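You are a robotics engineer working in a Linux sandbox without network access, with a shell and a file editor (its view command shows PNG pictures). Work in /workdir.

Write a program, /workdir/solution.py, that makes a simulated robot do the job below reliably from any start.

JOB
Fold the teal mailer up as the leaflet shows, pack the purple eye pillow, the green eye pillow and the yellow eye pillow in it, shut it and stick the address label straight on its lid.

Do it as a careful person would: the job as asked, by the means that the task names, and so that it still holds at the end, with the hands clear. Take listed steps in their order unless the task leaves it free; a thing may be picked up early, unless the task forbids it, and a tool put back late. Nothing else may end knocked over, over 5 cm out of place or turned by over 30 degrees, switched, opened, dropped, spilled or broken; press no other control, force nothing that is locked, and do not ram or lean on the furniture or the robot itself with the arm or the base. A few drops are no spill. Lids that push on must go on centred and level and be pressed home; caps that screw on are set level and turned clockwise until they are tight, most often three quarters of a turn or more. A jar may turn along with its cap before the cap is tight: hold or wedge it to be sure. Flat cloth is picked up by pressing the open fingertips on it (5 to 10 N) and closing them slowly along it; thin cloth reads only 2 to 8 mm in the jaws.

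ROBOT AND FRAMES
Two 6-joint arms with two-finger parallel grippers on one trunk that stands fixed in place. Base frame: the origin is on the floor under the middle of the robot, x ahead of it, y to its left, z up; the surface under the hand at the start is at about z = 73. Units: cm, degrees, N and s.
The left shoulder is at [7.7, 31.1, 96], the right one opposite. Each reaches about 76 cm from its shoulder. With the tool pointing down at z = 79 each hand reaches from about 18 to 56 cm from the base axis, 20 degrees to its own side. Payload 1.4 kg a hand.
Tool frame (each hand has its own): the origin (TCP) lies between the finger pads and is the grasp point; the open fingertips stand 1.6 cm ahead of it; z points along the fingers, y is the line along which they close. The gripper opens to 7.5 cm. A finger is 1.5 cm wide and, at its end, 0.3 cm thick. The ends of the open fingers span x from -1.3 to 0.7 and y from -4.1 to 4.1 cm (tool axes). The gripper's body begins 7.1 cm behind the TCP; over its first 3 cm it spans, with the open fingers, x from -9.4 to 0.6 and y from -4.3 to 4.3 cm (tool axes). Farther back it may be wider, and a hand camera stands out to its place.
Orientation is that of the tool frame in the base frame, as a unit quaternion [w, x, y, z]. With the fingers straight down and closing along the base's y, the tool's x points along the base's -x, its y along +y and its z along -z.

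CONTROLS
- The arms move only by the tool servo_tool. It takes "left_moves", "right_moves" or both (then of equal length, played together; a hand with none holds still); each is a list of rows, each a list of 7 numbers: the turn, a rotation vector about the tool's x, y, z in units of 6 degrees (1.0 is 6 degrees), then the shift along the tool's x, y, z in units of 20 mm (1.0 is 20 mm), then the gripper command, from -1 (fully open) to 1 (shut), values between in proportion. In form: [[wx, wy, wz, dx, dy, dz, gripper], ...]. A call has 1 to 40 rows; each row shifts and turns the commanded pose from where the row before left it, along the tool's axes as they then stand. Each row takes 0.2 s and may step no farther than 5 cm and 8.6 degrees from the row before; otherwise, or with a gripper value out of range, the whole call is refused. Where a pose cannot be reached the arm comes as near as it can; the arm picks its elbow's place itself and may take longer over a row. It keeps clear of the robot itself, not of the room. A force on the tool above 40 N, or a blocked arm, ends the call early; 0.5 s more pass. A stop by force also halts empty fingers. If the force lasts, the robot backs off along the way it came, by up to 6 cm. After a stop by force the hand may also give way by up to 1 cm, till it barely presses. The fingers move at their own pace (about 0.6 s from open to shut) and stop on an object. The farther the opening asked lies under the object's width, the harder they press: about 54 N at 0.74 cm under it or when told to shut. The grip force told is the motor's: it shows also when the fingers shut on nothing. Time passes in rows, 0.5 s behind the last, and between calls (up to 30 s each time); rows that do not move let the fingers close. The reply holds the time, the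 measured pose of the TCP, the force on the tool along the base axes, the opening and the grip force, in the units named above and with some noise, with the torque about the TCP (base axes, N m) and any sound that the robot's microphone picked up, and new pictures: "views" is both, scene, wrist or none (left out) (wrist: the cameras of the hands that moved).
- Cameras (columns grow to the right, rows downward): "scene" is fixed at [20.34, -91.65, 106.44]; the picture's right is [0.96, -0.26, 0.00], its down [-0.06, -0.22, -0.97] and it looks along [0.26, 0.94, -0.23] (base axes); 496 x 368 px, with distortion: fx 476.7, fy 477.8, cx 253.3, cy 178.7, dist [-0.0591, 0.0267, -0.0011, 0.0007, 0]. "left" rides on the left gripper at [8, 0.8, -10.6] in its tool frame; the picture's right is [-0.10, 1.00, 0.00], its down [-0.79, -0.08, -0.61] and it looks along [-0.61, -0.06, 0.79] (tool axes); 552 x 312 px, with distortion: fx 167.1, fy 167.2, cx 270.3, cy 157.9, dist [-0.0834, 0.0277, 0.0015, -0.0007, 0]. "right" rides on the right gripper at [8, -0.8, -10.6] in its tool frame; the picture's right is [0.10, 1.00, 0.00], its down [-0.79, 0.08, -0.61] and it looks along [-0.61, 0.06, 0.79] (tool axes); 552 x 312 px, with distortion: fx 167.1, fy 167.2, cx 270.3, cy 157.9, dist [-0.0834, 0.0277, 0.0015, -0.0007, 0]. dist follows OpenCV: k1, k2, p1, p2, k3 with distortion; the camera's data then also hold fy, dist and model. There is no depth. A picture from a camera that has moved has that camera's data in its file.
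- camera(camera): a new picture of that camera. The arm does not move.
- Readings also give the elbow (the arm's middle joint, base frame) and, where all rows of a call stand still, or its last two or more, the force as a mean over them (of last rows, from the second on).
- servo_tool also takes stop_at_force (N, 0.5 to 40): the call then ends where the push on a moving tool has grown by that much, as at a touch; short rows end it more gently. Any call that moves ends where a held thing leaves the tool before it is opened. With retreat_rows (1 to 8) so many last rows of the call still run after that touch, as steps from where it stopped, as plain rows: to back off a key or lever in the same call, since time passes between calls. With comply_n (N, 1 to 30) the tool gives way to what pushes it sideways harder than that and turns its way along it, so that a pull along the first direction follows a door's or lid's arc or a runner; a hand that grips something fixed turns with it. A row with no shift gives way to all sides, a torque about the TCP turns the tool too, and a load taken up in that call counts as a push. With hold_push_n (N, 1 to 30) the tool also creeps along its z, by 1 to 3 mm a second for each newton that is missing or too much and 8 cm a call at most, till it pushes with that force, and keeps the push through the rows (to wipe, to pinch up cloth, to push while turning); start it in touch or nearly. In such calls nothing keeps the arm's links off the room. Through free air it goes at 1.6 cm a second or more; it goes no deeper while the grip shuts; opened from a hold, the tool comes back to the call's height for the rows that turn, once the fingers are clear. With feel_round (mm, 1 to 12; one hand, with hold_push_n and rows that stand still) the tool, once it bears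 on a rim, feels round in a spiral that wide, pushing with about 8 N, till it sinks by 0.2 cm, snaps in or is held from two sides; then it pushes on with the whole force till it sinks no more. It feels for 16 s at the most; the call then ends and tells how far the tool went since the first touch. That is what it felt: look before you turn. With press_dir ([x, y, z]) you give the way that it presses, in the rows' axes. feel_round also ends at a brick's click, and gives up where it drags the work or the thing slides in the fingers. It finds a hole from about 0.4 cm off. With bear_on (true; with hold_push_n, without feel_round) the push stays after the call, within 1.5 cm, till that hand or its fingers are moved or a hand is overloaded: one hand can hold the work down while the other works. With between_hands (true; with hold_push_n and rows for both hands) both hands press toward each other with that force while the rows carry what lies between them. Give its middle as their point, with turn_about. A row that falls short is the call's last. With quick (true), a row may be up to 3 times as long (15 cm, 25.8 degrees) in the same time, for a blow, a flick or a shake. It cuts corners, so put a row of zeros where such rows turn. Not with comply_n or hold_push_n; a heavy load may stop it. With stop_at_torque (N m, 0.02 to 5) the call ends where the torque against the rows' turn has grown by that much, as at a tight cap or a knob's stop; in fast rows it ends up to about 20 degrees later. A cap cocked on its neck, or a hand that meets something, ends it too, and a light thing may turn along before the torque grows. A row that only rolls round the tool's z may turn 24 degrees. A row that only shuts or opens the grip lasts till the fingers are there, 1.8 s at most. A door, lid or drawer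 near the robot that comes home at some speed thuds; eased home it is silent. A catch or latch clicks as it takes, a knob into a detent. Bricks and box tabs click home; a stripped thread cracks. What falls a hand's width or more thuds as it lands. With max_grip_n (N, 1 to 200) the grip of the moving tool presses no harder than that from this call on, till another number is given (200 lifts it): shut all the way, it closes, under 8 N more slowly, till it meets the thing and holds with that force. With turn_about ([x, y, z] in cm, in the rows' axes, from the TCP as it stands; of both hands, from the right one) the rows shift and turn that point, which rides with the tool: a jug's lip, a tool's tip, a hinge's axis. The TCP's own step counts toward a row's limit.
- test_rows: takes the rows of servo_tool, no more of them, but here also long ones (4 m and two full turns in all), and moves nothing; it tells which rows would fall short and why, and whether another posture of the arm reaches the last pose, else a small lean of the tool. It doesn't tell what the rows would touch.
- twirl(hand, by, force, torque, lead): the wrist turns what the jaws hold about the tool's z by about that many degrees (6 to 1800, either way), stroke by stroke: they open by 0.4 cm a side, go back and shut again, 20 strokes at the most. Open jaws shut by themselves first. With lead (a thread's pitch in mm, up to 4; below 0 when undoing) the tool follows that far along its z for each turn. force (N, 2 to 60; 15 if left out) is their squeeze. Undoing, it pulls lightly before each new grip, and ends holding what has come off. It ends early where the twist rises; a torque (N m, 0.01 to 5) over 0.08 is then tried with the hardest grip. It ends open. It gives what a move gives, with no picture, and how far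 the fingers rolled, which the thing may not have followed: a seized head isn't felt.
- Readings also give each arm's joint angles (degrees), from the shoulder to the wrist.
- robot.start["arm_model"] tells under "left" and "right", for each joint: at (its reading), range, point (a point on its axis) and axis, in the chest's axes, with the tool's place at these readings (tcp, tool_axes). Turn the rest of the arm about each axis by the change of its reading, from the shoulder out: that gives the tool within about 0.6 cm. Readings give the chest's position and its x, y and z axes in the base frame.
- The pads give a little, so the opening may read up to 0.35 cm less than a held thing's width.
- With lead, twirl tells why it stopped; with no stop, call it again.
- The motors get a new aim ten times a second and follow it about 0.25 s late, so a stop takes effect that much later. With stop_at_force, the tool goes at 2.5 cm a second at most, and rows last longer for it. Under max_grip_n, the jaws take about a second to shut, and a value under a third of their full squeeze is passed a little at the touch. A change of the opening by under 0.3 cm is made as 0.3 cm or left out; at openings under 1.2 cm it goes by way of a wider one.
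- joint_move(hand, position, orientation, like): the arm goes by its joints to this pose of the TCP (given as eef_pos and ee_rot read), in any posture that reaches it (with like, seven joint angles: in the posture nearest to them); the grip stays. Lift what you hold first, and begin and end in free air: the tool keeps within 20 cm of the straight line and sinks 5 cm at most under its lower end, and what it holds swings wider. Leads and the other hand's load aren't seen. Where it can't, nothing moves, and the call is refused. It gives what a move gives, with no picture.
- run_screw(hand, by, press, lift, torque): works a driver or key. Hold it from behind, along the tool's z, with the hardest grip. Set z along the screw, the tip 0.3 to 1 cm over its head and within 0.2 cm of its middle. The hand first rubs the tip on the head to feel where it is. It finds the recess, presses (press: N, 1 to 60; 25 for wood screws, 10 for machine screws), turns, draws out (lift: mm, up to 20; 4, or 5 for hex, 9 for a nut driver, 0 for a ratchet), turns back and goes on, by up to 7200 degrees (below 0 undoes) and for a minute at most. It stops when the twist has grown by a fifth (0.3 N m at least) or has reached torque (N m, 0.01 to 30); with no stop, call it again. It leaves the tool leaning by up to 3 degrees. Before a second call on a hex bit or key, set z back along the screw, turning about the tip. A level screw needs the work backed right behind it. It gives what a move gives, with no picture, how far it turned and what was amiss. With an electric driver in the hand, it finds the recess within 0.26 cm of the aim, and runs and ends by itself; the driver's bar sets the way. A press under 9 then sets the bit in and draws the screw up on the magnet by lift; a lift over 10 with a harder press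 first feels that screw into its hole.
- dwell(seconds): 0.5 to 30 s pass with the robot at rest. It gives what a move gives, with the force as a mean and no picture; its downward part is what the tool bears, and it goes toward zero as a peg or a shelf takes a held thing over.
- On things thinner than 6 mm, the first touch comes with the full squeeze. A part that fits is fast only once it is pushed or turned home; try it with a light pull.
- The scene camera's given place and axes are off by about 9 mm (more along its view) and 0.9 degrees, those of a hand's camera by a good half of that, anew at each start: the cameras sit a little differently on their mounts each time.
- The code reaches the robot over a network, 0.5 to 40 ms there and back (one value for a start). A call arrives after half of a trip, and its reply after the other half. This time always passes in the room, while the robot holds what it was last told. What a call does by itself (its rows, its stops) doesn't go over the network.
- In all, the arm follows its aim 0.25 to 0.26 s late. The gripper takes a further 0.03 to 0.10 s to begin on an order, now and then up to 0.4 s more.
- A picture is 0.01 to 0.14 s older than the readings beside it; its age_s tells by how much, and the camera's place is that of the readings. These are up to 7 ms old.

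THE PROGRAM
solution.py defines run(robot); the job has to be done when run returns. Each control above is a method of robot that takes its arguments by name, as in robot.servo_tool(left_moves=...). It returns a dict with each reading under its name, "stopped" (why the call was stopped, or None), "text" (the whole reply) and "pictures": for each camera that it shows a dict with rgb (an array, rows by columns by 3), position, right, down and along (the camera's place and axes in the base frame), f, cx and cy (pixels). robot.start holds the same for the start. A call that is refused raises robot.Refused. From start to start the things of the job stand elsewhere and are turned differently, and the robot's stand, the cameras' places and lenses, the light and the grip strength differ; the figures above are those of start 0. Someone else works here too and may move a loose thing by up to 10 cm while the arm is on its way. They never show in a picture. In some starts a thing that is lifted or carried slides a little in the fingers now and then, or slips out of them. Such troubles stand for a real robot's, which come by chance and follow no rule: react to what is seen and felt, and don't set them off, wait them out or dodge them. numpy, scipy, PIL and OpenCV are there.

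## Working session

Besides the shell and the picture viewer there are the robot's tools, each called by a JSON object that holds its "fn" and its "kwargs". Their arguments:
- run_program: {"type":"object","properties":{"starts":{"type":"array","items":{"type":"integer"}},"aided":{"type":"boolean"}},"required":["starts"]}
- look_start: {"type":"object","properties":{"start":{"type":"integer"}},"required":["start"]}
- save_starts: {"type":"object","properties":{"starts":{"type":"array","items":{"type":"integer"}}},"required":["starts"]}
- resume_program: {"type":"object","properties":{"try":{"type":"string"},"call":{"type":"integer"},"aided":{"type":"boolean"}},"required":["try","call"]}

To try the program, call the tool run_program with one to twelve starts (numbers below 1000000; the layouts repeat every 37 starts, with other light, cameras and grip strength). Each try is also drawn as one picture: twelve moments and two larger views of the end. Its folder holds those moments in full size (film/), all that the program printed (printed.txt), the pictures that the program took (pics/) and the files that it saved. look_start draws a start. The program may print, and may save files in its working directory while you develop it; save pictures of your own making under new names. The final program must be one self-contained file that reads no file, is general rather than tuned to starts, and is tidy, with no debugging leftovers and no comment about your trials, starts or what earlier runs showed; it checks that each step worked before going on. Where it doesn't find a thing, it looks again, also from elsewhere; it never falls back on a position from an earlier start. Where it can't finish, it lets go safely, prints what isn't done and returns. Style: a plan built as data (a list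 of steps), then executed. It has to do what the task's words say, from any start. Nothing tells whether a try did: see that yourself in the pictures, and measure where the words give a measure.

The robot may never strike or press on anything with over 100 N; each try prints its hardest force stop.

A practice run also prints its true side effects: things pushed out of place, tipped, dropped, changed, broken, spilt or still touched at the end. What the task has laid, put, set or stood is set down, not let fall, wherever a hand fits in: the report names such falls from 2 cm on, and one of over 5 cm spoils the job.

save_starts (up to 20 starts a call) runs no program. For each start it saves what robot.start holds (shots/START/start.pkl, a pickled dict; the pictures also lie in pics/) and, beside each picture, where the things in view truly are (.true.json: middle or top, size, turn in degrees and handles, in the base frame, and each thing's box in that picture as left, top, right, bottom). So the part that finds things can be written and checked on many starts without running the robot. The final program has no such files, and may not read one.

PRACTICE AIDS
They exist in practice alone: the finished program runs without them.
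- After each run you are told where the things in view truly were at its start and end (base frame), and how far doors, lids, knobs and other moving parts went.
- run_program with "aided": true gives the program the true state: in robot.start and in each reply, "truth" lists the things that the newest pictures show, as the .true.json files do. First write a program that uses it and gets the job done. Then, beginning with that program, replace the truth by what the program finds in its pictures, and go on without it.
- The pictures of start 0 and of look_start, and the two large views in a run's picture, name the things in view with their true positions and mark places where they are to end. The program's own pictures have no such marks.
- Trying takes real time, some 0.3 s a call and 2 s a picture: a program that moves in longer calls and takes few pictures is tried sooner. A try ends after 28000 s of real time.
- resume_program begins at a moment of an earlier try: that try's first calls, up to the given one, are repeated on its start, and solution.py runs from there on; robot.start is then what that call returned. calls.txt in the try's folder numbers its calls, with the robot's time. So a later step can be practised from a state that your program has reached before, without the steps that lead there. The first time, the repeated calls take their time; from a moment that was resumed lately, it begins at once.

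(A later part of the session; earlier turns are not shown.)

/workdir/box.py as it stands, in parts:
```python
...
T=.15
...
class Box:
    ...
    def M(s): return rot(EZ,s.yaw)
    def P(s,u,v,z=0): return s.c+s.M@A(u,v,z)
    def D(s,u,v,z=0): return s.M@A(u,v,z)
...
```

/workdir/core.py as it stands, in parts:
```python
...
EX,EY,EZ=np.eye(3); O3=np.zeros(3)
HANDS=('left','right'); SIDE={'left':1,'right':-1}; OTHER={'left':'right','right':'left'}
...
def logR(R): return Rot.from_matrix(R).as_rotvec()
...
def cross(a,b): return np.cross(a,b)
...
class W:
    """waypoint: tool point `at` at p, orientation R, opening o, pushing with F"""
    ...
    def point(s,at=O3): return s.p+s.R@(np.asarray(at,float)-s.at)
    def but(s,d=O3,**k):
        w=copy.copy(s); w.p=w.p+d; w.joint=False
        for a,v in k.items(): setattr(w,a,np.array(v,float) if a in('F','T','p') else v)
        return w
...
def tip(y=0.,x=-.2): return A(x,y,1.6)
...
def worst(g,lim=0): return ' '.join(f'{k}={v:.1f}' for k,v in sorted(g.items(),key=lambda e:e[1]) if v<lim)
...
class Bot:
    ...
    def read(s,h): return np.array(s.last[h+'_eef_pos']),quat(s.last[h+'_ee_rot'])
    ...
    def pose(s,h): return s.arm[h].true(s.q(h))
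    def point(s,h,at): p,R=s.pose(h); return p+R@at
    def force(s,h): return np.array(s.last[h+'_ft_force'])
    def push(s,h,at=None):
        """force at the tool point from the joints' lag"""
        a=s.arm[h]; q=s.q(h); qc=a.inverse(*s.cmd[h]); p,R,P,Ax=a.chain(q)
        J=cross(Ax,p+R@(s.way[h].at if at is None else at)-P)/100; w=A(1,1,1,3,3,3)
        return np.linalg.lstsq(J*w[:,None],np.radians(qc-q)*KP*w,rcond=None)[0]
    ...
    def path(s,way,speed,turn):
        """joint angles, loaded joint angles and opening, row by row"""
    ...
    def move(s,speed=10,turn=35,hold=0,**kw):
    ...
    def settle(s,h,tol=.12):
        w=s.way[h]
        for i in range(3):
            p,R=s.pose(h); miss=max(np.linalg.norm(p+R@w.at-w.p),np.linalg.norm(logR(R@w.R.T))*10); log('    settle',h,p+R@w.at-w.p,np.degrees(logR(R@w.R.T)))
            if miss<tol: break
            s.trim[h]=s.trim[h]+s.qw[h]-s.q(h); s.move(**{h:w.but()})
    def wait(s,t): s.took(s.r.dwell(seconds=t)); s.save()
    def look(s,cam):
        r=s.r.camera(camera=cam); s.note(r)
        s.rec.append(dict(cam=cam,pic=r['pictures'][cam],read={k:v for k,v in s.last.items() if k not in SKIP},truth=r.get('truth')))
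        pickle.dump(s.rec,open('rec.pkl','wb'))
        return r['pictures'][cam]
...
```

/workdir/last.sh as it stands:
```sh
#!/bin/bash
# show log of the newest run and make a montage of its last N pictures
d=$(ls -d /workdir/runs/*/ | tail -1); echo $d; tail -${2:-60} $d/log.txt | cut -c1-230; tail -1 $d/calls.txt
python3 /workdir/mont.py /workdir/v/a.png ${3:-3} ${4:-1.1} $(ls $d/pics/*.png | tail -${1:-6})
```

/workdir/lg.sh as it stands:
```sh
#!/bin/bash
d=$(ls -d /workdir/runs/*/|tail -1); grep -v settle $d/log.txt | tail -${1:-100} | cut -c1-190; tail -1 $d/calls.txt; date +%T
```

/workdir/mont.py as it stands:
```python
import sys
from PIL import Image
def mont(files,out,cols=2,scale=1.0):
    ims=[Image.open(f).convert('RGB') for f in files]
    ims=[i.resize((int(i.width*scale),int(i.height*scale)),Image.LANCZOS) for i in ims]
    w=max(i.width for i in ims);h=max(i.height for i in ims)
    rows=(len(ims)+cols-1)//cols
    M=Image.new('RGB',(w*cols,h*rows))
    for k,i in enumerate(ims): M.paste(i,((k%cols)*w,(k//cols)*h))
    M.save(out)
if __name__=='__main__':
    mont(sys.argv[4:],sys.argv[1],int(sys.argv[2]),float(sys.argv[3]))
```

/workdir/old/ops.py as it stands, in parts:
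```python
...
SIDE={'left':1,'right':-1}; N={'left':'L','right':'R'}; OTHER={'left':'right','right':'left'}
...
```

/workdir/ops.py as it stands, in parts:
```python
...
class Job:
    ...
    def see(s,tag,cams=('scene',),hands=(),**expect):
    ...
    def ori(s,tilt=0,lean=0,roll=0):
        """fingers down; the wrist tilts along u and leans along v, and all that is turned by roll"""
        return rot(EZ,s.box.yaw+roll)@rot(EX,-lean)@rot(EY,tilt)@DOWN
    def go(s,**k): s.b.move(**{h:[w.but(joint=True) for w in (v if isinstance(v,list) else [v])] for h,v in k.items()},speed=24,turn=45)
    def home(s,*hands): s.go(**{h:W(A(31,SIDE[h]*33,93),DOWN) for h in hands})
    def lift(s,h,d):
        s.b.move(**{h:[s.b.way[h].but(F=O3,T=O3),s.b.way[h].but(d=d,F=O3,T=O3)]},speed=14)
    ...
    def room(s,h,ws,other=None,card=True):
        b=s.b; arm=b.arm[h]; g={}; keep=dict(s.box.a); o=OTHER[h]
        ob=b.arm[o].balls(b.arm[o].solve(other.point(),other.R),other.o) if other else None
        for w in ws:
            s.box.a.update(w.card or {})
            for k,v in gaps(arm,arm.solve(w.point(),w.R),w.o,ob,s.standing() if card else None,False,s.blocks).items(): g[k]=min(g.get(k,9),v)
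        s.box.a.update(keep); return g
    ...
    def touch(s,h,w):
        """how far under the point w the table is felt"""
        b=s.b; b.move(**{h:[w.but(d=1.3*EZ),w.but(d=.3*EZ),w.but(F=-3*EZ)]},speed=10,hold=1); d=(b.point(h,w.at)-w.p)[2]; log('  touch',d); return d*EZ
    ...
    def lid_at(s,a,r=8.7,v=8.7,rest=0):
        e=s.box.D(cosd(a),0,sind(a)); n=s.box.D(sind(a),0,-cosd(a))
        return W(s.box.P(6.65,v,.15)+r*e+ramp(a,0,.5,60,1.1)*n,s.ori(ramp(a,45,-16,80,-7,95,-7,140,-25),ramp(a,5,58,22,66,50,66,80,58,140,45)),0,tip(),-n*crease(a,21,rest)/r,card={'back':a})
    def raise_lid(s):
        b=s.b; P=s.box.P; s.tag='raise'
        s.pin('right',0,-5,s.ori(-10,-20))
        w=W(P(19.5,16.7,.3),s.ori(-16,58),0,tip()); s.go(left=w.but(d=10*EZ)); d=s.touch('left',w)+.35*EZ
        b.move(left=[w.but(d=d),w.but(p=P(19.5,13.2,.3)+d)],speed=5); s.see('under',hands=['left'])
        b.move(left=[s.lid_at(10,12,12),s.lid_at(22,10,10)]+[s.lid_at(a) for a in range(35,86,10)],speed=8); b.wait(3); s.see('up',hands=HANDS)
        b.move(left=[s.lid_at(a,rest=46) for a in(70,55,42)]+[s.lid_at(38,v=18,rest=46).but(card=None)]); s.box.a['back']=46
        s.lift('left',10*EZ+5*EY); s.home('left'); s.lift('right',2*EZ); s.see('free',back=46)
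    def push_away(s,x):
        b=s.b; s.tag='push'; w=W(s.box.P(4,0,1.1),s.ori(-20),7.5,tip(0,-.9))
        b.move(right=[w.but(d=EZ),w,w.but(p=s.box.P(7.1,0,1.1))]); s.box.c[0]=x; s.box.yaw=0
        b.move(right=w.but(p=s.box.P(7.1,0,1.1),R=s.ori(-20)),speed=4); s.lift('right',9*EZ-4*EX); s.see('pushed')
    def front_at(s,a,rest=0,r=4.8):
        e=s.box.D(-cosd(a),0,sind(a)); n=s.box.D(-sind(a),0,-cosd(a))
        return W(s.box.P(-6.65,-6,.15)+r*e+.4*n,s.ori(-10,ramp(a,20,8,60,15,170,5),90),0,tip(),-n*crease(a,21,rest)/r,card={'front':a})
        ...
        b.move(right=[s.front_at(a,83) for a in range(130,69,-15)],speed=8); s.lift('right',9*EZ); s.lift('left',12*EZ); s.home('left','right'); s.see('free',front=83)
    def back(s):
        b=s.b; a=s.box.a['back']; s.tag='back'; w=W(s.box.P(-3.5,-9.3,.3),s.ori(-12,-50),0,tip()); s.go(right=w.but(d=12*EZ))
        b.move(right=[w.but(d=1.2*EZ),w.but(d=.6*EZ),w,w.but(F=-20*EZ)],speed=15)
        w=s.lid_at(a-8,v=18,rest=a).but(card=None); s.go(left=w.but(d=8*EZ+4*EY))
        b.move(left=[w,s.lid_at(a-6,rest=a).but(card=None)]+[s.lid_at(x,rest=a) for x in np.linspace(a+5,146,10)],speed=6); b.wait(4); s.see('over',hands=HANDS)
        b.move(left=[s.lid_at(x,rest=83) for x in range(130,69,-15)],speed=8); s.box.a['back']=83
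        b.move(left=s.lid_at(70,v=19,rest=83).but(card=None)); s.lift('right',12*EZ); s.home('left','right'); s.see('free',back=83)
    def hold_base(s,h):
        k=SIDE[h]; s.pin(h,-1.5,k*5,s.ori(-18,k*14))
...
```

```bash
cd /workdir; grep camera runs/032_start30/calls.txt | head -9 | tr '\n' ';'; cat > solution.py <<'E'
import sys; sys.path.insert(0,'/workdir')
from ops import *
def trial(s,tilt,yaw,grip,press,turn=20,h='right',Hf=(-6.65,-6),outf=(-1,0),length=6.47):
    b=s.b; o=7.5; R0=s.ori(tilt,0,90); x=-.2+.7*np.clip(-R0[2,0]*8,-1,1)
    H=s.box.P(*Hf); out=s.box.D(*outf); axis=cross(out,EZ)
    R0=rot(EZ,yaw*np.sign(cross(EZ,R0[:,0])@-out))@R0
    R=rot(axis,-np.degrees(.3/o))@R0; k=np.sign(R[:,1]@out); B=lambda o:tip(-k*(o/2+.15),x)
    w=W(H-out*(o-length-.6+.15)+.1*EZ,R,o,B(o))
    b.move(**{h:[w.but(d=2*EZ),w.but(d=1*EZ)]},speed=15,max_grip_n=200); b.settle(h,.2)
    b.move(**{h:[w,w.but(F=-press*EZ,T=-axis*.3)]},speed=4,hold=1); p=H-out*.15+.1*EZ
    b.move(**{h:W(p,R,0,B(length-.1),-press*EZ,-axis*.3)},hold=8,max_grip_n=grip)
    got=b.last[h+'_opening']; p=b.point(h,B(got)); Rp=b.pose(h)[1]
    b.move(**{h:W(p,rot(axis,turn)@R,0,B(got),-press*EZ)},turn=20,hold=2)
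    b.look('scene'); a=b.truth['front wall']['now']; m=b.truth['teal mailer']
    log(tilt,yaw,grip,press,'got',got,s.box.M.T@(p-H),'rot',np.degrees(logR(Rp@R0.T)),'after',b.last[h+'_opening'],b.last[h+'_grip_force'],'angle',a,'hand',np.degrees(logR(b.pose(h)[1]@R0.T))@axis,s.box.M.T@(b.point(h,B(b.last[h+'_opening']))-p))
    s.box.c[:2]=m['centre'][:2]; s.box.yaw=m['yaw']+90
    b.move(**{h:W(p,b.way[h].R,7.5,B(7.5),-press*EZ)},hold=1,max_grip_n=200)
    s.lift(h,2*EZ)
    if a>17:
        w=W(s.box.P(-10,-6,.2),s.ori(-5,0,90),3,tip()); b.move(right=[w.but(d=3*EZ),w.but(F=-8*EZ)],hold=5); s.lift(h,2*EZ)
    b.look('scene'); m=b.truth['teal mailer']; s.box.c[:2]=m['centre'][:2]; s.box.yaw=m['yaw']+90; log('      rest',b.truth['front wall']['now'],m['centre'],m['yaw'])
def run(robot):
    s=Job(robot); b=s.b; s.go(right=W(s.box.P(-10,-6,10),s.ori(-15,0,90),7.5))
    for tilt,yaw,grip,press in[(-15,-5,8,13),(-15,0,8,13),(-15,5,8,13),(-15,10,8,13),(-25,5,8,13),(-15,5,14,13),(-15,5,5,13),(-15,-5,8,13),(-15,0,8,13),(-15,5,8,13),(-5,5,8,13),(-25,0,8,13)]:
        trial(s,tilt,yaw,grip,press,18)
E
```

```text
18 33.9 s camera;22 39.3 s camera;24 40.5 s camera;27 43.5 s camera;38 63.8 s camera;44 74.0 s camera;47 81.1 s camera;52 90.9 s camera;56 95.9 s camera;
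```

{"fn": "resume_program", "kwargs": {"try": "032_start30", "call": 27, "aided": true}}

```text
start 30: the program crashed; ended at 75 s after 22 calls; force stops 0; side effects: none; picture: runs/033_start30/film.png
truly, at the start (base frame, cm): teal mailer middle [36.7, -0.6, 73.1], turned -88.0 degrees; eye pillow middle [27.8, 32.5, 73.9], turned 168.0 degrees; teal mailer inside top [37.1, -0.6, 73.3], turned -88.0 degrees; eye pillow middle [40.8, 34.3, 73.9], turned -74.0 degrees; eye pillow middle [60.6, 27.5, 73.9], turned 162.0 degrees; address label middle [46.6, -32.0, 80.5], turned -115.0 degrees; foam insert middle [36.7, 53.5, 75.3], turned -89.0 degrees; teal mailer front wall middle [26.8, -1.0, 73.1], turned to 0.0 degrees (shut 90.0, open 0.0); teal mailer right front ear middle [27.5, -14.5, 73.1], turned to -0.0 degrees (shut 90.0, open 0.0); gift tray middle [36.7, 72.0, 75.1], turned -90.0 degrees; teal mailer right outer wall middle [37.3, -14.7, 73.1], turned to 0.0 degrees (shut 90.0, open 0.0); teal mailer left front ear middle [26.3, 12.4, 73.1], turned to -0.0 degrees (shut 90.0, open 0.0); teal mailer right wall top middle [37.4, -18.3, 73.1], turned to 0.0 degrees (shut 90.0, open 0.0); teal mailer left outer wall middle [36.1, 13.5, 73.1], turned to 0.0 degrees (shut 90.0, open 0.0); teal mailer back wall middle [46.6, -0.2, 73.1], turned to -0.0 degrees (shut 90.0, open 0.0); teal mailer right inner wall middle [37.6, -21.8, 73.1], turned to 0.0 degrees (shut 90.0, open 0.0)
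truly, at the end (base frame, cm): teal mailer middle [35.4, 1.7, 73.2], turned -92.0 degrees; eye pillow middle [27.8, 32.5, 73.9], turned 168.0 degrees; teal mailer inside top [35.8, 1.7, 73.3], turned -92.0 degrees; eye pillow middle [40.8, 34.3, 73.9], turned -74.0 degrees; eye pillow middle [60.6, 27.5, 73.9], turned 162.0 degrees; address label middle [46.6, -32.0, 80.5], turned -115.0 degrees; teal mailer front wall middle [25.5, 2.1, 73.2], turned to 0.1 degrees (shut 90.0, open 0.0); teal mailer right front ear middle [25.2, -11.4, 73.2], turned to 0.2 degrees (shut 90.0, open 0.0); teal mailer right outer wall middle [34.9, -12.4, 73.2], turned to 0.0 degrees (shut 90.0, open 0.0); teal mailer right wall top middle [34.8, -15.9, 73.2], turned to 1.0 degrees (shut 90.0, open 0.0); teal mailer right inner wall middle [34.7, -19.0, 74.8], turned to 28.9 degrees (shut 90.0, open 0.0); teal mailer left front ear middle [26.1, 15.6, 73.2], turned to 0.2 degrees (shut 90.0, open 0.0); teal mailer right back ear middle [44.7, -12.1, 73.2], turned to 0.1 degrees (shut 90.0, open 0.0); teal mailer back wall middle [45.3, 1.4, 73.2], turned to -0.0 degrees (shut 90.0, open 0.0); teal mailer left inner wall middle [36.2, 22.9, 73.2], turned to -0.0 degrees (shut 90.0, open 0.0); teal mailer left outer wall middle [35.9, 15.8, 73.2], turned to 0.1 degrees (shut 90.0, open 0.0)
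truly, parts that move: teal mailer front wall turns from 90 (shut) to 0 (open) degrees: 0 at the start, 0 to 0.2 on the way, 0.1 at the end; teal mailer right front ear turns from 90 (shut) to 0 (open) degrees: -0 at the start, -0 to 0.2 on the way, 0.2 at the end; teal mailer right outer wall turns from 90 (shut) to 0 (open) degrees: 0 at the start, -0.1 to 0.7 on the way, 0 at the end; teal mailer left front ear turns from 90 (shut) to 0 (open) degrees: -0 at the start, -0 to 0.2 on the way, 0.2 at the end; teal mailer right wall top turns from 90 (shut) to 0 (open) degrees: 0 at the start, -2.9 to 5.5 on the way, 1 at the end; teal mailer left outer wall turns from 90 (shut) to 0 (open) degrees: 0 at the start, 0 to 0.1 on the way, 0.1 at the end; teal mailer back wall turns from 90 (shut) to 0 (open) degrees: -0 at the start, -0.1 to -0 on the way, -0 at the end; teal mailer right inner wall turns from 90 (shut) to 0 (open) degrees: 0 at the start, 0 to 56.5 on the way, 28.9 at the end
Traceback (most recent call last):
  File "solution.py", line 25, in run
    trial(s,tilt,yaw,grip,press,18)
    ~~~~~^^^^^^^^^^^^^^^^^^^^^^^^^^
  File "solution.py", line 10, in trial
    b.move(**{h:[w,w.but(F=-press*EZ,T=-axis*.3)]},speed=4,hold=1); p=H-out*.15+.1*EZ
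    ~~~~~~^^^^^^^^^^^^^^^^^^^^^^^^^^^^^^^^^^^^^^^^^^^^^^^^^^^^^^^^
  File "/workdir/core.py", line 184, in move
    if 'out of reach' in r['text']: raise RuntimeError('fell short')
                                    ^^^^^^^^^^^^^^^^^^^^^^^^^^^^^^^^
RuntimeError: fell short
```

```bash
cd /workdir; ./lg.sh
```

```text
resumed True
-15 -5 8 13 got 6.21 [-0.39 -0.04  0.02] rot [ 0.13 -1.25  0.27] after 3.36 0.0 angle 0.1 hand 14.64 [-0.79  0.2   0.09]
      rest 0.1 [36.1, 1.8, 73.2] -91.0
-15 0 8 13 got 6.49 [-0.05  0.11  0.05] rot [ 0.06 -1.19  0.03] after 3.63 0.1 angle 0.1 hand 15.39 [-0.97  0.08  0.04]
      rest 0.1 [35.4, 1.7, 73.2] -92.0
   !! ["right hand out of reach, approached as far as the arm can: row 5 (row 5: the arm would meet the robot's body; short by 0.7 cm and 1.0 degrees)"]
49 75.3 s servo_tool
20:30:16
```

```bash
cd /workdir; cat > solution.py <<'E'
import sys; sys.path.insert(0,'/workdir')
from ops import *
def trial(s,tilt,yaw,grip,press,turn=20,h='right',Hf=(-6.65,-6),outf=(-1,0),length=6.47,T=.3,pic=False):
    b=s.b; o=7.5; R0=s.ori(tilt,0,90); x=-.2+.7*np.clip(-R0[2,0]*8,-1,1)
    H=s.box.P(*Hf); out=s.box.D(*outf); axis=cross(out,EZ)
    R0=rot(EZ,yaw*np.sign(cross(EZ,R0[:,0])@-out))@R0
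    R=rot(axis,-np.degrees(.3/o))@R0; k=np.sign(R[:,1]@out); B=lambda o:tip(-k*(o/2+.15),x); Af=lambda o:tip(k*(o/2+.15),x)
    w=W(H-out*(o-length-.6+.15)+.1*EZ,R,o,B(o))
    def rep(tag):
        g=b.last[h+'_opening']; log('   ',tag,g,b.last[h+'_grip_force'],'B',s.box.M.T@(b.point(h,B(g))-H),'A',s.box.M.T@(b.point(h,Af(g))-H),'rot',np.degrees(logR(b.pose(h)[1]@R0.T)),'push',b.push(h))
        if pic: b.look(h); log('      ',b.truth['front wall']['now'],b.truth['teal mailer']['centre'])
    log(tilt,yaw,grip,press)
    b.move(**{h:[w.but(d=2*EZ),w.but(d=1*EZ)]},speed=15,max_grip_n=200); b.settle(h,.2)
    b.move(**{h:[w,w.but(F=-press*EZ,T=-axis*T)]},speed=4,hold=1); p=H-out*.15+.1*EZ; rep('land')
    b.move(**{h:W(p,R,0,B(length-.1),-press*EZ,-axis*T)},hold=8,max_grip_n=grip); rep('pinch')
    got=b.last[h+'_opening']; p=b.point(h,B(got))
    for a in(0,3,6,10,14,18):
        b.move(**{h:W(p,rot(axis,a)@R,0,B(got),-press*EZ)},turn=20); rep(a)
        if b.last[h+'_opening']<got-.8: break
    b.move(**{h:W(p,b.way[h].R,7.5,B(7.5),-press*EZ)},hold=1,max_grip_n=200)
    s.lift(h,2*EZ)
    b.look('scene'); m=b.truth['teal mailer']; s.box.c[:2]=m['centre'][:2]; s.box.yaw=m['yaw']+90; log('      rest',b.truth['front wall']['now'],m['centre'],m['yaw'])
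def run(robot):
    s=Job(robot); b=s.b; s.go(right=W(s.box.P(-10,-6,10),s.ori(-15,0,90),7.5))
    trial(s,-15,0,8,13,pic=True); trial(s,-15,6,8,13,pic=True)
E
```

```text
(no output)
```

{"fn": "resume_program", "kwargs": {"try": "032_start30", "call": 27, "aided": true}}

```text
start 30: the program ran to its end; ended at 74 s after 37 calls; force stops 0; side effects: none; picture: runs/034_start30/film.png
truly, at the start (base frame, cm): teal mailer middle [36.7, -0.6, 73.1], turned -88.0 degrees; eye pillow middle [27.8, 32.5, 73.9], turned 168.0 degrees; teal mailer inside top [37.1, -0.6, 73.3], turned -88.0 degrees; eye pillow middle [40.8, 34.3, 73.9], turned -74.0 degrees; eye pillow middle [60.6, 27.5, 73.9], turned 162.0 degrees; address label middle [46.6, -32.0, 80.5], turned -115.0 degrees; foam insert middle [36.7, 53.5, 75.3], turned -89.0 degrees; teal mailer front wall middle [26.8, -1.0, 73.1], turned to 0.0 degrees (shut 90.0, open 0.0); teal mailer right front ear middle [27.5, -14.5, 73.1], turned to -0.0 degrees (shut 90.0, open 0.0); gift tray middle [36.7, 72.0, 75.1], turned -90.0 degrees; teal mailer right outer wall middle [37.3, -14.7, 73.1], turned to 0.0 degrees (shut 90.0, open 0.0); teal mailer left front ear middle [26.3, 12.4, 73.1], turned to -0.0 degrees (shut 90.0, open 0.0); teal mailer right wall top middle [37.4, -18.3, 73.1], turned to 0.0 degrees (shut 90.0, open 0.0); teal mailer left outer wall middle [36.1, 13.5, 73.1], turned to 0.0 degrees (shut 90.0, open 0.0); teal mailer back wall middle [46.6, -0.2, 73.1], turned to -0.0 degrees (shut 90.0, open 0.0); teal mailer right inner wall middle [37.6, -21.8, 73.1], turned to 0.0 degrees (shut 90.0, open 0.0)
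truly, at the end (base frame, cm): teal mailer middle [35.9, 1.7, 73.2], turned -91.0 degrees; eye pillow middle [27.8, 32.5, 73.9], turned 168.0 degrees; teal mailer inside top [36.3, 1.7, 73.3], turned -91.0 degrees; eye pillow middle [40.8, 34.3, 73.9], turned -74.0 degrees; eye pillow middle [60.6, 27.5, 73.9], turned 162.0 degrees; address label middle [46.6, -32.0, 80.5], turned -115.0 degrees; teal mailer front wall middle [26.1, 1.9, 73.2], turned to 0.0 degrees (shut 90.0, open 0.0); teal mailer right front ear middle [25.9, -11.6, 73.2], turned to 0.2 degrees (shut 90.0, open 0.0); teal mailer right outer wall middle [35.7, -12.4, 73.2], turned to 0.1 degrees (shut 90.0, open 0.0); teal mailer right wall top middle [35.6, -16.0, 73.2], turned to 1.0 degrees (shut 90.0, open 0.0); teal mailer right inner wall middle [35.5, -19.1, 74.8], turned to 28.9 degrees (shut 90.0, open 0.0); teal mailer left front ear middle [26.4, 15.3, 73.2], turned to 0.1 degrees (shut 90.0, open 0.0); teal mailer right back ear middle [45.5, -12.0, 73.2], turned to 0.1 degrees (shut 90.0, open 0.0); teal mailer back wall middle [45.9, 1.5, 73.2], turned to -0.0 degrees (shut 90.0, open 0.0); teal mailer left inner wall middle [36.3, 22.9, 73.2], turned to -0.0 degrees (shut 90.0, open 0.0); teal mailer left outer wall middle [36.2, 15.8, 73.2], turned to 0.1 degrees (shut 90.0, open 0.0)
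truly, parts that move: teal mailer front wall turns from 90 (shut) to 0 (open) degrees: 0 at the start, 0 to 12.9 on the way, 0 at the end; teal mailer right front ear turns from 90 (shut) to 0 (open) degrees: -0 at the start, -0 to 0.2 on the way, 0.2 at the end; teal mailer right outer wall turns from 90 (shut) to 0 (open) degrees: 0 at the start, 0 to 0.7 on the way, 0.1 at the end; teal mailer left front ear turns from 90 (shut) to 0 (open) degrees: -0 at the start, -0 to 0.1 on the way, 0.1 at the end; teal mailer right wall top turns from 90 (shut) to 0 (open) degrees: 0 at the start, 0 to 1.1 on the way, 1 at the end; teal mailer left outer wall turns from 90 (shut) to 0 (open) degrees: 0 at the start, 0 to 0.1 on the way, 0.1 at the end; teal mailer back wall turns from 90 (shut) to 0 (open) degrees: -0 at the start, -0.1 to -0 on the way, -0 at the end; teal mailer right inner wall turns from 90 (shut) to 0 (open) degrees: 0 at the start, 0 to 29.2 on the way, 28.9 at the end
```

```bash
cd /workdir; ./lg.sh; python3 - <<'E'
import glob,pickle,cv2,numpy as np
d=sorted(glob.glob('/workdir/runs/*/'))[-1]; r=[e for e in pickle.load(open(d+'rec.pkl','rb')) if e['cam']=='right']
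ims=[cv2.resize(e['pic']['rgb'][70:190,180:380],None,fx=3,fy=3,interpolation=cv2.INTER_CUBIC) for e in r[:9]]
ims+=[ims[0]*0]*(9-len(ims)); cv2.imwrite('v/a.png',np.vstack([np.hstack(ims[i:i+3]) for i in(0,3,6)])[...,::-1])
E
```

```text
resumed True
-15 0 8 13
    land 7.47 0.1 B [ 0.31 -0.01  0.06] A [-7.46  0.02 -0.09] rot [ 0.1  -1.13 -0.23] push [  1.81   0.01 -14.75]
       0.1 [36.7, 1.7, 73.2]
    pinch 6.05 8.0 B [-0.45 -0.1   0.03] A [-6.8  -0.09 -0.1 ] rot [-0.3  -1.24 -0.09] push [  2.39  -0.05 -14.96]
       0.1 [36.5, 1.7, 73.2]
    0 5.96 3.0 B [-0.74 -0.    0.04] A [-7.   -0.02 -0.09] rot [ 0.18 -1.27  0.16] push [  0.17  -0.23 -12.62]
       0.0 [36.5, 1.7, 73.2]
    3 5.73 9.9 B [-0.85 -0.14  0.02] A [-6.88 -0.13  0.18] rot [-0.15  1.5  -0.08] push [  0.68   0.11 -14.48]
       2.5 [36.5, 1.7, 73.2]
    6 5.73 9.7 B [-0.79 -0.15  0.06] A [-6.81 -0.14  0.5 ] rot [-0.39  4.16 -0.09] push [  0.56   0.11 -14.46]
       5.2 [36.5, 1.7, 73.2]
    10 5.73 9.7 B [-0.75 -0.11  0.1 ] A [-6.72 -0.11  0.95] rot [ 0.01  8.11 -0.01] push [  0.4    0.09 -14.26]
       9.2 [36.5, 1.7, 73.2]
    14 5.73 10.2 B [-0.72 -0.09  0.13] A [-6.62 -0.08  1.36] rot [-0.03 11.76 -0.05] push [  0.34   0.06 -14.24]
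       12.9 [36.5, 1.7, 73.1]
    18 4.55 0.0 B [-1.05 -0.11  0.05] A [-5.71 -0.1   1.38] rot [ 0.01 15.98 -0.1 ] push [ -0.23  -0.1  -12.18]
       0.0 [36.4, 1.7, 73.2]
      rest 0.0 [36.3, 1.7, 73.2] -91.0
-15 6 8 13
    land 7.47 0.1 B [ 0.31 -0.08  0.1 ] A [-7.42 -0.9  -0.11] rot [-0.14 -1.55  0.02] push [  2.02   0.17 -15.29]
       0.0 [36.3, 1.7, 73.2]
    pinch 6.51 5.8 B [-0.05 -0.18  0.03] A [-6.82 -0.89 -0.1 ] rot [-0.73 -1.17 -0.03] push [  1.88   0.09 -14.25]
       0.1 [36.1, 1.7, 73.2]
    0 5.93 7.3 B [-0.67 -0.25  0.02] A [-6.86 -0.89 -0.1 ] rot [-0.01 -1.04 -0.08] push [  0.44  -0.03 -13.46]
       0.1 [36.2, 1.7, 73.2]
    3 5.93 6.8 B [-0.56 -0.41  0.01] A [-6.76 -1.02  0.18] rot [-0.52  1.47 -0.36] push [  0.62   0.28 -14.62]
       2.5 [36.2, 1.7, 73.2]
    6 5.93 7.1 B [-0.54 -0.41  0.03] A [-6.72 -1.02  0.51] rot [-0.32  4.39 -0.4 ] push [  0.45   0.27 -14.37]
       5.4 [36.2, 1.7, 73.2]
    10 4.35 0.1 B [-0.89 -0.39  0.02] A [-5.48 -0.86  0.67] rot [ 0.1   8.03 -0.27] push [ -0.5    0.08 -12.26]
       0.0 [36.0, 1.7, 73.2]
      rest 0.0 [35.9, 1.7, 73.2] -91.0
64 73.9 s camera
20:31:33
```

View /workdir/v/a.png

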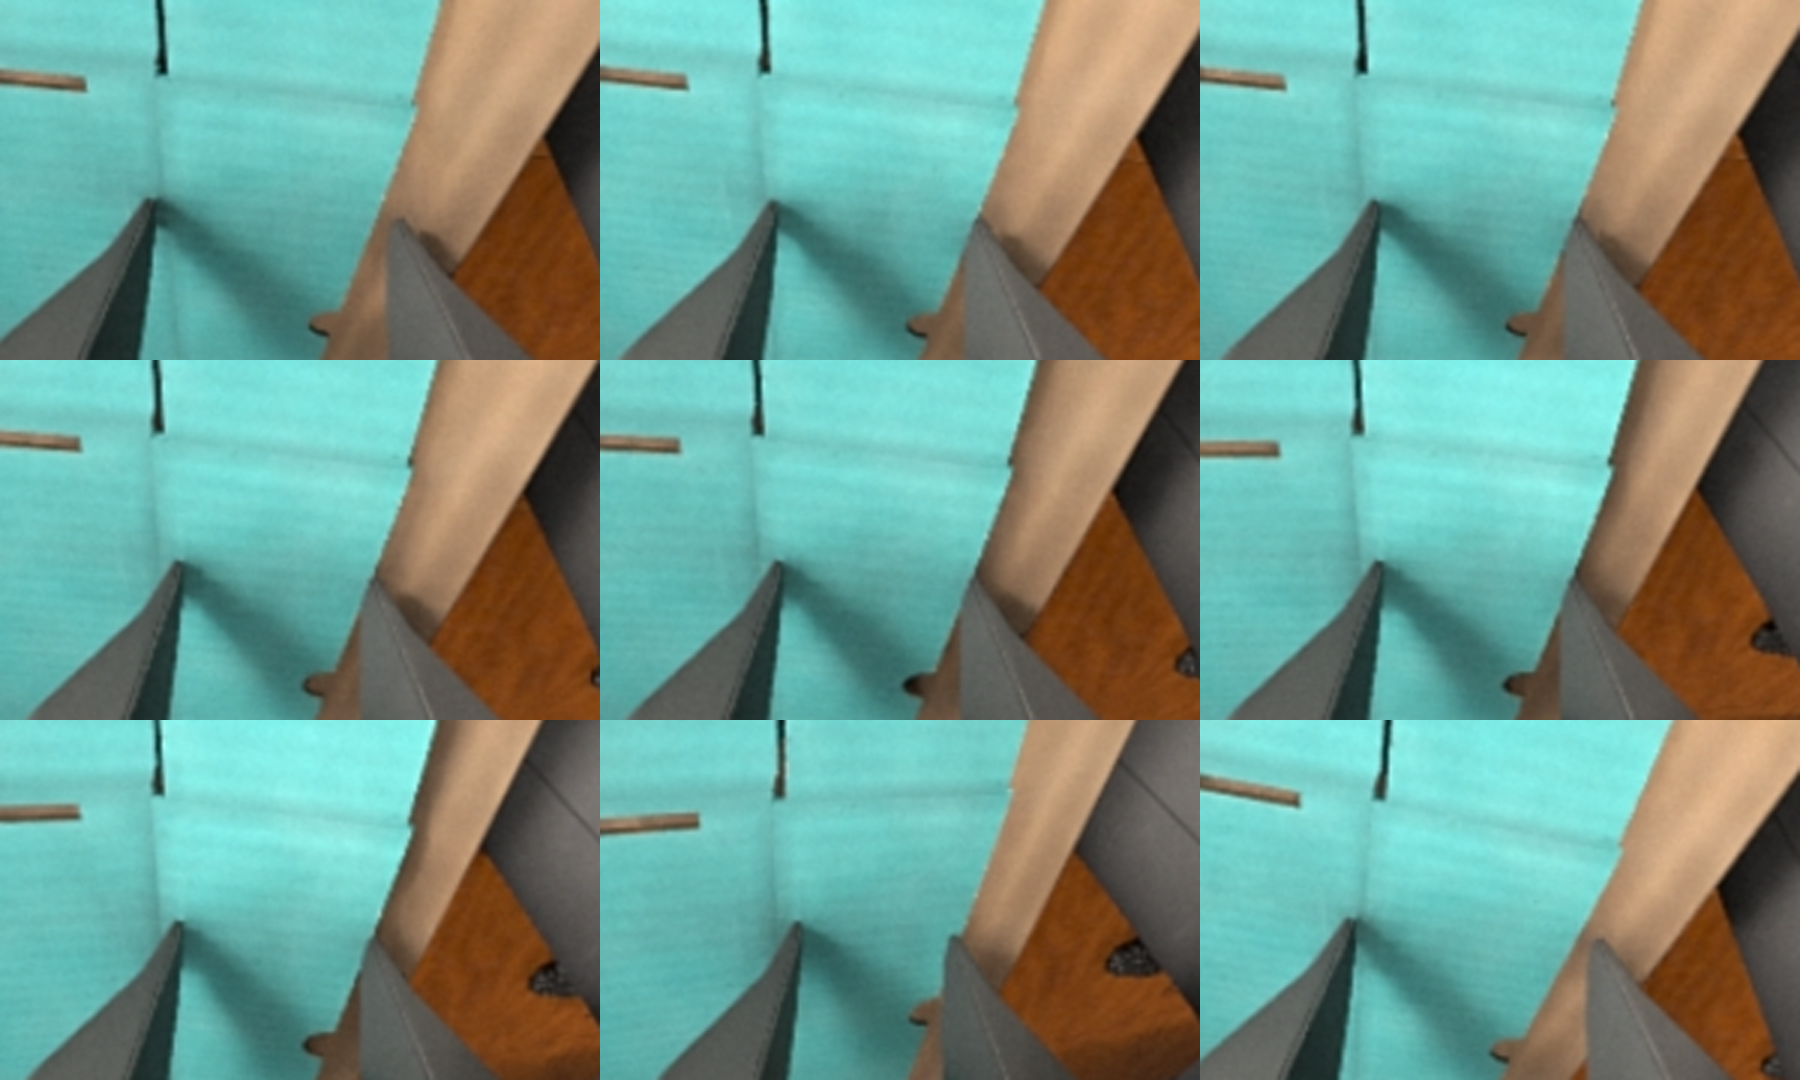

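```bash
cd /workdir; cat > solution.py <<'E'
import sys; sys.path.insert(0,'/workdir')
from ops import *
def trial(s,tilt,yaw,grip,press,lat,turns=(8,18),speed=12,h='right',Hf=(-6.65,-6),outf=(-1,0),length=6.47,T=.2):
    b=s.b; o=7.5; R0=s.ori(tilt,0,90); x=-.2+.7*np.clip(-R0[2,0]*8,-1,1)
    H=s.box.P(*Hf); out=s.box.D(*outf); axis=cross(out,EZ)
    R0=rot(EZ,yaw*np.sign(cross(EZ,R0[:,0])@-out))@R0
    R=rot(axis,-np.degrees(.2/o))@R0; k=np.sign(R[:,1]@out); B=lambda o:tip(-k*(o/2+.15),x); Af=lambda o:tip(k*(o/2+.15),x)
    w=W(H-out*(o-length-.5+.15)+.1*EZ,R,o,B(o))
    def rep(tag):
        g=b.last[h+'_opening']; b.look('scene'); log('   ',tag,g,b.last[h+'_grip_force'],'B',s.box.M.T@(b.point(h,B(g))-H),'Az',(b.point(h,Af(g))-H)[2],'rot',np.degrees(logR(b.pose(h)[1]@R0.T))@axis,'push',b.push(h),b.force(h),b.truth['front wall']['now'],b.truth['teal mailer']['centre'][0])
    log(tilt,yaw,grip,press,lat)
    b.move(**{h:[w.but(d=2*EZ),w.but(d=1*EZ)]},speed=15,max_grip_n=200); b.settle(h,.2)
    b.move(**{h:[w,w.but(F=-press*EZ,T=-axis*T)]},speed=4,hold=1); rep('land')
    R=rot(axis,np.degrees(logR(b.pose(h)[1]@R.T))@axis)@R; p=b.point(h,B(o)); F=-press*EZ-out*lat
    b.move(**{h:W(p,R,0,B(o-.5),F,-axis*.05)},hold=8,max_grip_n=grip); rep('pinch')
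    got=b.last[h+'_opening']; p=b.point(h,B(got))
    for a in turns:
        b.move(**{h:W(p,rot(axis,a)@R,0,B(got),F)},turn=speed); rep(a)
        if b.last[h+'_opening']<got-.8: break
    b.move(**{h:W(p,b.way[h].R,7.5,B(7.5),-press*EZ)},hold=1,max_grip_n=200)
    s.lift(h,2*EZ)
    b.look('scene'); m=b.truth['teal mailer']; s.box.c[:2]=m['centre'][:2]; s.box.yaw=m['yaw']+90; log('      rest',b.truth['front wall']['now'],m['centre'],m['yaw'])
def run(robot):
    s=Job(robot); b=s.b; s.go(right=W(s.box.P(-10,-6,10),s.ori(-15,0,90),7.5))
    for c in[(-15,3,6,18,4),(-15,3,4,18,4),(-15,3,6,14,3),(-15,0,8,22,5)]: trial(s,*c,(17,))
    trial(s,-15,3,6,18,4,(17,30,45))
E
```

```text
(no output)
```

{"fn": "resume_program", "kwargs": {"try": "032_start30", "call": 27, "aided": true}}

```text
start 30: the program crashed; ended at 64 s after 14 calls; force stops 0; side effects: order box is still touched; picture: runs/035_start30/film.png
truly, at the start (base frame, cm): teal mailer middle [36.7, -0.6, 73.1], turned -88.0 degrees; eye pillow middle [27.8, 32.5, 73.9], turned 168.0 degrees; teal mailer inside top [37.1, -0.6, 73.3], turned -88.0 degrees; eye pillow middle [40.8, 34.3, 73.9], turned -74.0 degrees; eye pillow middle [60.6, 27.5, 73.9], turned 162.0 degrees; address label middle [46.6, -32.0, 80.5], turned -115.0 degrees; foam insert middle [36.7, 53.5, 75.3], turned -89.0 degrees; teal mailer front wall middle [26.8, -1.0, 73.1], turned to 0.0 degrees (shut 90.0, open 0.0); teal mailer right front ear middle [27.5, -14.5, 73.1], turned to -0.0 degrees (shut 90.0, open 0.0); gift tray middle [36.7, 72.0, 75.1], turned -90.0 degrees; teal mailer right outer wall middle [37.3, -14.7, 73.1], turned to 0.0 degrees (shut 90.0, open 0.0); teal mailer left front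 ear middle [26.3, 12.4, 73.1], turned to -0.0 degrees (shut 90.0, open 0.0); teal mailer right wall top middle [37.4, -18.3, 73.1], turned to 0.0 degrees (shut 90.0, open 0.0); teal mailer left outer wall middle [36.1, 13.5, 73.1], turned to 0.0 degrees (shut 90.0, open 0.0); teal mailer back wall middle [46.6, -0.2, 73.1], turned to -0.0 degrees (shut 90.0, open 0.0); teal mailer right inner wall middle [37.6, -21.8, 73.1], turned to 0.0 degrees (shut 90.0, open 0.0)
truly, at the end (base frame, cm): teal mailer middle [36.5, 1.7, 73.2], turned -90.0 degrees; eye pillow middle [27.8, 32.5, 73.9], turned 168.0 degrees; teal mailer inside top [36.9, 1.7, 73.3], turned -90.0 degrees; eye pillow middle [40.8, 34.3, 73.9], turned -74.0 degrees; eye pillow middle [60.6, 27.5, 73.9], turned 162.0 degrees; address label middle [46.6, -32.0, 80.5], turned -115.0 degrees; teal mailer front wall middle [26.7, 1.8, 73.2], turned to 0.2 degrees (shut 90.0, open 0.0); teal mailer right front ear middle [26.7, -11.7, 73.2], turned to 0.3 degrees (shut 90.0, open 0.0); teal mailer right outer wall middle [36.4, -12.4, 73.2], turned to 0.5 degrees (shut 90.0, open 0.0); teal mailer right wall top middle [36.4, -16.0, 73.2], turned to 1.1 degrees (shut 90.0, open 0.0); teal mailer right inner wall middle [36.4, -19.0, 74.9], turned to 29.1 degrees (shut 90.0, open 0.0); teal mailer left front ear middle [26.9, 15.3, 73.2], turned to 0.1 degrees (shut 90.0, open 0.0); teal mailer right back ear middle [46.2, -11.8, 73.2], turned to 0.2 degrees (shut 90.0, open 0.0); teal mailer back wall middle [46.4, 1.6, 73.2], turned to -0.0 degrees (shut 90.0, open 0.0); teal mailer left outer wall middle [36.6, 15.8, 73.2], turned to 0.0 degrees (shut 90.0, open 0.0); teal mailer left inner wall middle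 [36.7, 22.9, 73.2], turned to -0.0 degrees (shut 90.0, open 0.0)
truly, parts that move: teal mailer front wall turns from 90 (shut) to 0 (open) degrees: 0 at the start, 0 to 0.2 on the way, 0.2 at the end; teal mailer right front ear turns from 90 (shut) to 0 (open) degrees: -0 at the start, -0 to 0.3 on the way, 0.3 at the end; teal mailer right outer wall turns from 90 (shut) to 0 (open) degrees: 0 at the start, 0 to 0.7 on the way, 0.5 at the end; teal mailer left front ear turns from 90 (shut) to 0 (open) degrees: -0 at the start, -0 to 0.1 on the way, 0.1 at the end; teal mailer right wall top turns from 90 (shut) to 0 (open) degrees: 0 at the start, 0 to 1.1 on the way, 1.1 at the end; teal mailer left outer wall turns from 90 (shut) to 0 (open) degrees: 0 at the start, 0 to 0 on the way, 0 at the end; teal mailer back wall turns from 90 (shut) to 0 (open) degrees: -0 at the start, -0 to -0 on the way, -0 at the end; teal mailer right inner wall turns from 90 (shut) to 0 (open) degrees: 0 at the start, 0 to 29.2 on the way, 29.1 at the end
Traceback (most recent call last):
  File "solution.py", line 25, in run
    for c in[(-15,3,6,18,4),(-15,3,4,18,4),(-15,3,6,14,3),(-15,0,8,22,5)]: trial(s,*c,(17,))
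                                                                           ~~~~~^^^^^^^^^^^^
  File "solution.py", line 13, in trial
    b.move(**{h:[w,w.but(F=-press*EZ,T=-axis*T)]},speed=4,hold=1); rep('land')
    ~~~~~~^^^^^^^^^^^^^^^^^^^^^^^^^^^^^^^^^^^^^^^^^^^^^^^^^^^^^^^
  File "/workdir/core.py", line 184, in move
    if 'out of reach' in r['text']: raise RuntimeError('fell short')
                                    ^^^^^^^^^^^^^^^^^^^^^^^^^^^^^^^^
RuntimeError: fell short
```

```bash
cd /workdir; ./lg.sh
```

```text
resumed True
-15 3 6 18 4
    land 7.47 0.1 B [ 0.27 -0.09 -0.04] Az -0.13 rot -0.65 push [  1.46  -0.07 -19.46] [ 2.2 -0.3 19.9] 0.1 36.7
    pinch 6.81 8.6 B [ 0.42 -0.18 -0.01] Az -0.12 rot -0.95 push [  4.17   0.28 -19.17] [-3.4 -0.3 19.7] 0.1 36.6
    17 4.78 0.1 B [ 0.38 -0.21  0.04] Az 1.34 rot 14.75 push [  2.98   0.17 -16.62] [-1.7 -0.4 13. ] 0.2 36.5
      rest 0.2 [36.5, 1.7, 73.2] -90.0
-15 3 4 18 4
   !! ["right hand out of reach, approached as far as the arm can: row 7 (row 7: the arm would meet the robot's body; short by 0.3 cm and 1.0 degrees)"]
41 63.6 s servo_tool
20:33:24
```

```bash
cd /workdir; cp solution.py /tmp/prise_test.py; python3 - <<'E'
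s=open('ops.py').read()
a=s.index("    def raise_lid("); b=s.index("    def push_away(")
s=s[:a]+'''    def side_pin(s,h,u,tilt=-12):
        k=SIDE[h]; w=W(s.box.P(u,k*9.2,.3),s.ori(tilt,k*50),0,tip()); s.go(**{h:w.but(d=12*EZ)})
        s.b.move(**{h:[w.but(d=1.2*EZ),w.but(d=.6*EZ),w,w.but(F=-20*EZ)]},speed=15)
    def fold_back(s):
        b=s.b; P=s.box.P; s.tag='back'; s.side_pin('right',-3.5)
        w=W(P(19.5,16.7,.3),s.ori(-16,58),0,tip()); s.go(left=w.but(d=10*EZ)); d=s.touch('left',w)+.35*EZ
        b.move(left=[w.but(d=d),w.but(p=P(19.5,13.2,.3)+d)],speed=5)
        b.move(left=[s.lid_at(10,12,12),s.lid_at(22,10,10)]+[s.lid_at(a) for a in range(32,153,10)],speed=8); b.wait(4); s.see('over',hands=HANDS)
        b.move(left=[s.lid_at(x,rest=83) for x in range(130,69,-15)],speed=8); s.box.a['back']=83
        b.move(left=s.lid_at(70,v=19,rest=83).but(card=None)); s.lift('right',12*EZ); s.home('left'); s.see('free',back=83)
'''+s[b:]
a=s.index("    def back("); b=s.index("    def hold_base(")
s=s[:a]+s[b:]
a=s.index("    def push_away("); b=s.index("    def front_at(")
s=s[:a]+'''    def push_away(s,x):
        b=s.b; s.tag='push'; at=tip(0,-.9); w=W(s.box.P(1,0,1.3),s.ori(-40),7.5,at); s.go(right=w.but(d=9*EZ))
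        b.move(right=[w,w.but(p=s.box.P(6.2,0,1.3))]); s.box.c[0]=x; s.box.yaw=0
        b.move(right=w.but(p=s.box.P(6.2,0,1.3),R=s.ori(-40)),speed=4); s.lift('right',9*EZ-5*EX); s.see('pushed')
'''+s[b:]
open('ops.py','w').write(s)
E
cat > solution.py <<'E'
import sys; sys.path.insert(0,'/workdir')
from ops import *
def run(robot):
    j=Job(robot); b=j.b; D=j.box.D; P=j.box.P
    j.fold_back(); j.push_away(40.5)
    if j.mock:
        for v in(-6,-8):
          for t in(-15,-25,-35):
            print(v,t,worst(j.room('right',[W(P(-6.65,v,.3),j.ori(t,l,90),6.5,tip(3.4)) for l in(0,-20,-40)]),.3))
E
python3 mock.py 30 032 38; grep -n "^38 " runs/032_start30/calls.txt
```

```text
back left [56. 18. 73.] {} pillow2:finger=-0.2 table:plate=-0.0
back left [56. 18. 73.] {} pillow2:finger=-0.0
back left [49. 10. 80.] {'back': 62} wingL:plate=-0.3
back left [47. 10. 81.] {'back': 72} wingL:plate=-0.8
back left [46. 10. 82.] {'back': 82} wingL:plate=-1.1
over left [45. 10. 82.] {'back': 85} wingL:plate=-0.7
over left [47. 10. 81.] {'back': 70} wingL:plate=-0.5
-6 -15 lid:motor=-3.3 tuck:wrist=-3.2 lid:wrist=-2.2 q4=-1.6 back:plate=-0.9 wingR:motor=-0.8
-6 -25 tuck:wrist=-3.6 lid:wrist=-3.6 wingR:motor=-3.0 back:plate=-1.2 wingR:wrist=-0.4 innerR:camera=0.1
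-6 -35 wingR:wrist=-3.6 lid:wrist=-2.7 tuck:wrist=-2.2 innerR:camera=-2.0 back:plate=-1.4 table:camera=-1.2 bearR:motor=-0.0
-8 -15 lid:motor=-3.2 tuck:wrist=-2.9 wingR:motor=-2.6 lid:wrist=-2.4 back:plate=-0.9 q4=-0.5 bearR:plate=0.1
-8 -25 lid:wrist=-3.3 tuck:wrist=-3.1 wingR:motor=-3.0 wingR:wrist=-2.3 back:plate=-1.3 innerR:camera=-0.9 bearR:plate=0.0
-8 -35 wingR:wrist=-3.0 innerR:camera=-1.4 back:plate=-1.4 table:camera=-1.2 lid:plate=-1.0 lid:wrist=-0.9 bearR:plate=-0.4 tuck:wrist=-0.2
dry run: 14 calls 37 s
38:38 63.8 s camera
```

```bash
cd /workdir; sed -i 's/tip(3.4)/tip(-3.4)/' solution.py; python3 mock.py 30 032 38 | tail -7
```

```text
-6 -15 lid:wrist=-1.8 tuck:wrist=0.1
-6 -25 lid:wrist=-1.9 wingR:wrist=-0.4
-6 -35 wingR:wrist=-1.6 lid:wrist=-1.6
-8 -15 lid:wrist=-1.9 tuck:wrist=-0.2
-8 -25 lid:wrist=-2.0 wingR:wrist=-1.9
-8 -35 wingR:wrist=-1.7 lid:wrist=-0.4
dry run: 14 calls 37 s
```

{"fn": "resume_program", "kwargs": {"try": "032_start30", "call": 38, "aided": true}}

```text
start 30: the program ran to its end; ended at 102 s after 18 calls; force stops 0; side effects: none; picture: runs/036_start30/film.png
truly, at the start (base frame, cm): teal mailer middle [36.7, -0.6, 73.1], turned -88.0 degrees; eye pillow middle [27.8, 32.5, 73.9], turned 168.0 degrees; teal mailer inside top [37.1, -0.6, 73.3], turned -88.0 degrees; eye pillow middle [40.8, 34.3, 73.9], turned -74.0 degrees; eye pillow middle [60.6, 27.5, 73.9], turned 162.0 degrees; address label middle [46.6, -32.0, 80.5], turned -115.0 degrees; foam insert middle [36.7, 53.5, 75.3], turned -89.0 degrees; teal mailer front wall middle [26.8, -1.0, 73.1], turned to 0.0 degrees (shut 90.0, open 0.0); teal mailer right front ear middle [27.5, -14.5, 73.1], turned to -0.0 degrees (shut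 90.0, open 0.0); gift tray middle [36.7, 72.0, 75.1], turned -90.0 degrees; teal mailer right outer wall middle [37.3, -14.7, 73.1], turned to 0.0 degrees (shut 90.0, open 0.0); teal mailer left front ear middle [26.3, 12.4, 73.1], turned to -0.0 degrees (shut 90.0, open 0.0); teal mailer right wall top middle [37.4, -18.3, 73.1], turned to 0.0 degrees (shut 90.0, open 0.0); teal mailer left outer wall middle [36.1, 13.5, 73.1], turned to 0.0 degrees (shut 90.0, open 0.0); teal mailer back wall middle [46.6, -0.2, 73.1], turned to -0.0 degrees (shut 90.0, open 0.0); teal mailer right inner wall middle [37.6, -21.8, 73.1], turned to 0.0 degrees (shut 90.0, open 0.0)
truly, at the end (base frame, cm): teal mailer middle [37.4, 1.4, 73.1], turned -94.0 degrees; eye pillow middle [27.8, 32.5, 73.9], turned 168.0 degrees; teal mailer inside top [37.8, 1.4, 73.3], turned -94.0 degrees; eye pillow middle [40.8, 34.3, 73.9], turned -74.0 degrees; eye pillow middle [60.8, 27.3, 73.9], turned 163.0 degrees; address label middle [46.6, -32.0, 80.5], turned -115.0 degrees; teal mailer back wall middle [47.3, 0.8, 73.2], turned to 0.4 degrees (shut 90.0, open 0.0); teal mailer front wall middle [27.6, 2.0, 73.2], turned to 0.1 degrees (shut 90.0, open 0.0); teal mailer left outer wall middle [38.3, 15.5, 73.2], turned to 0.3 degrees (shut 90.0, open 0.0); teal mailer right outer wall middle [36.5, -12.7, 73.2], turned to 0.2 degrees (shut 90.0, open 0.0); teal mailer left back ear middle [48.0, 14.2, 73.2], turned to 0.1 degrees (shut 90.0, open 0.0); teal mailer right back ear middle [46.3, -12.7, 73.2], turned to 0.6 degrees (shut 90.0, open 0.0); teal mailer lid middle [57.0, 0.1, 73.5], turned to 2.1 degrees (shut 90.0, open 0.0); teal mailer left wall top middle [38.5, 19.0, 73.2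], turned to -0.2 degrees (shut 90.0, open 0.0); teal mailer right wall top middle [36.3, -16.3, 73.2], turned to 1.0 degrees (shut 90.0, open 0.0); teal mailer left front ear middle [28.5, 15.5, 73.2], turned to 0.1 degrees (shut 90.0, open 0.0)
truly, parts that move: teal mailer front wall turns from 90 (shut) to 0 (open) degrees: 0 at the start, 0 to 0.1 on the way, 0.1 at the end; teal mailer right front ear turns from 90 (shut) to 0 (open) degrees: -0 at the start, -0 to 0.5 on the way, 0.5 at the end; teal mailer right outer wall turns from 90 (shut) to 0 (open) degrees: 0 at the start, 0 to 0.7 on the way, 0.2 at the end; teal mailer left front ear turns from 90 (shut) to 0 (open) degrees: -0 at the start, -0 to 0.1 on the way, 0.1 at the end; teal mailer right wall top turns from 90 (shut) to 0 (open) degrees: 0 at the start, 0 to 1.1 on the way, 1 at the end; teal mailer left outer wall turns from 90 (shut) to 0 (open) degrees: 0 at the start, 0 to 0.3 on the way, 0.3 at the end; teal mailer back wall turns from 90 (shut) to 0 (open) degrees: -0 at the start, -0.1 to 0.4 on the way, 0.4 at the end; teal mailer right inner wall turns from 90 (shut) to 0 (open) degrees: 0 at the start, 0 to 29.2 on the way, 28.9 at the end
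```

```bash
cd /workdir; ./last.sh 3 30 3 1.1 | grep -v settle
```

```text
/workdir/runs/036_start30/
resumed True
  touch 0.03
[over] t=84.1 n=1 [37.4, 1.4, 73.1] -94.0 0 riw=29
     left err [-2.33  0.65 -1.63] [ 2.   5.2 -0.2] push [ 1.1 -2.5 -2.9] o 0.0 41.7 q [ 14.  23. 152. -34.  60.  40.]
     right err [-0.35 -0.24 -0.51] [-0.9  1.8 -0.7] push [  0.3   1.2 -20.1] o 0.0 42.3 q [ 18.  40. 141. -33.  52.  33.]
[free] t=94.4 n=2 [37.4, 1.4, 73.1] -94.0 0 riw=29
[pushed] t=101.7 n=3 [37.4, 1.4, 73.1] -94.0 0 l=2
56 101.7 s camera
```

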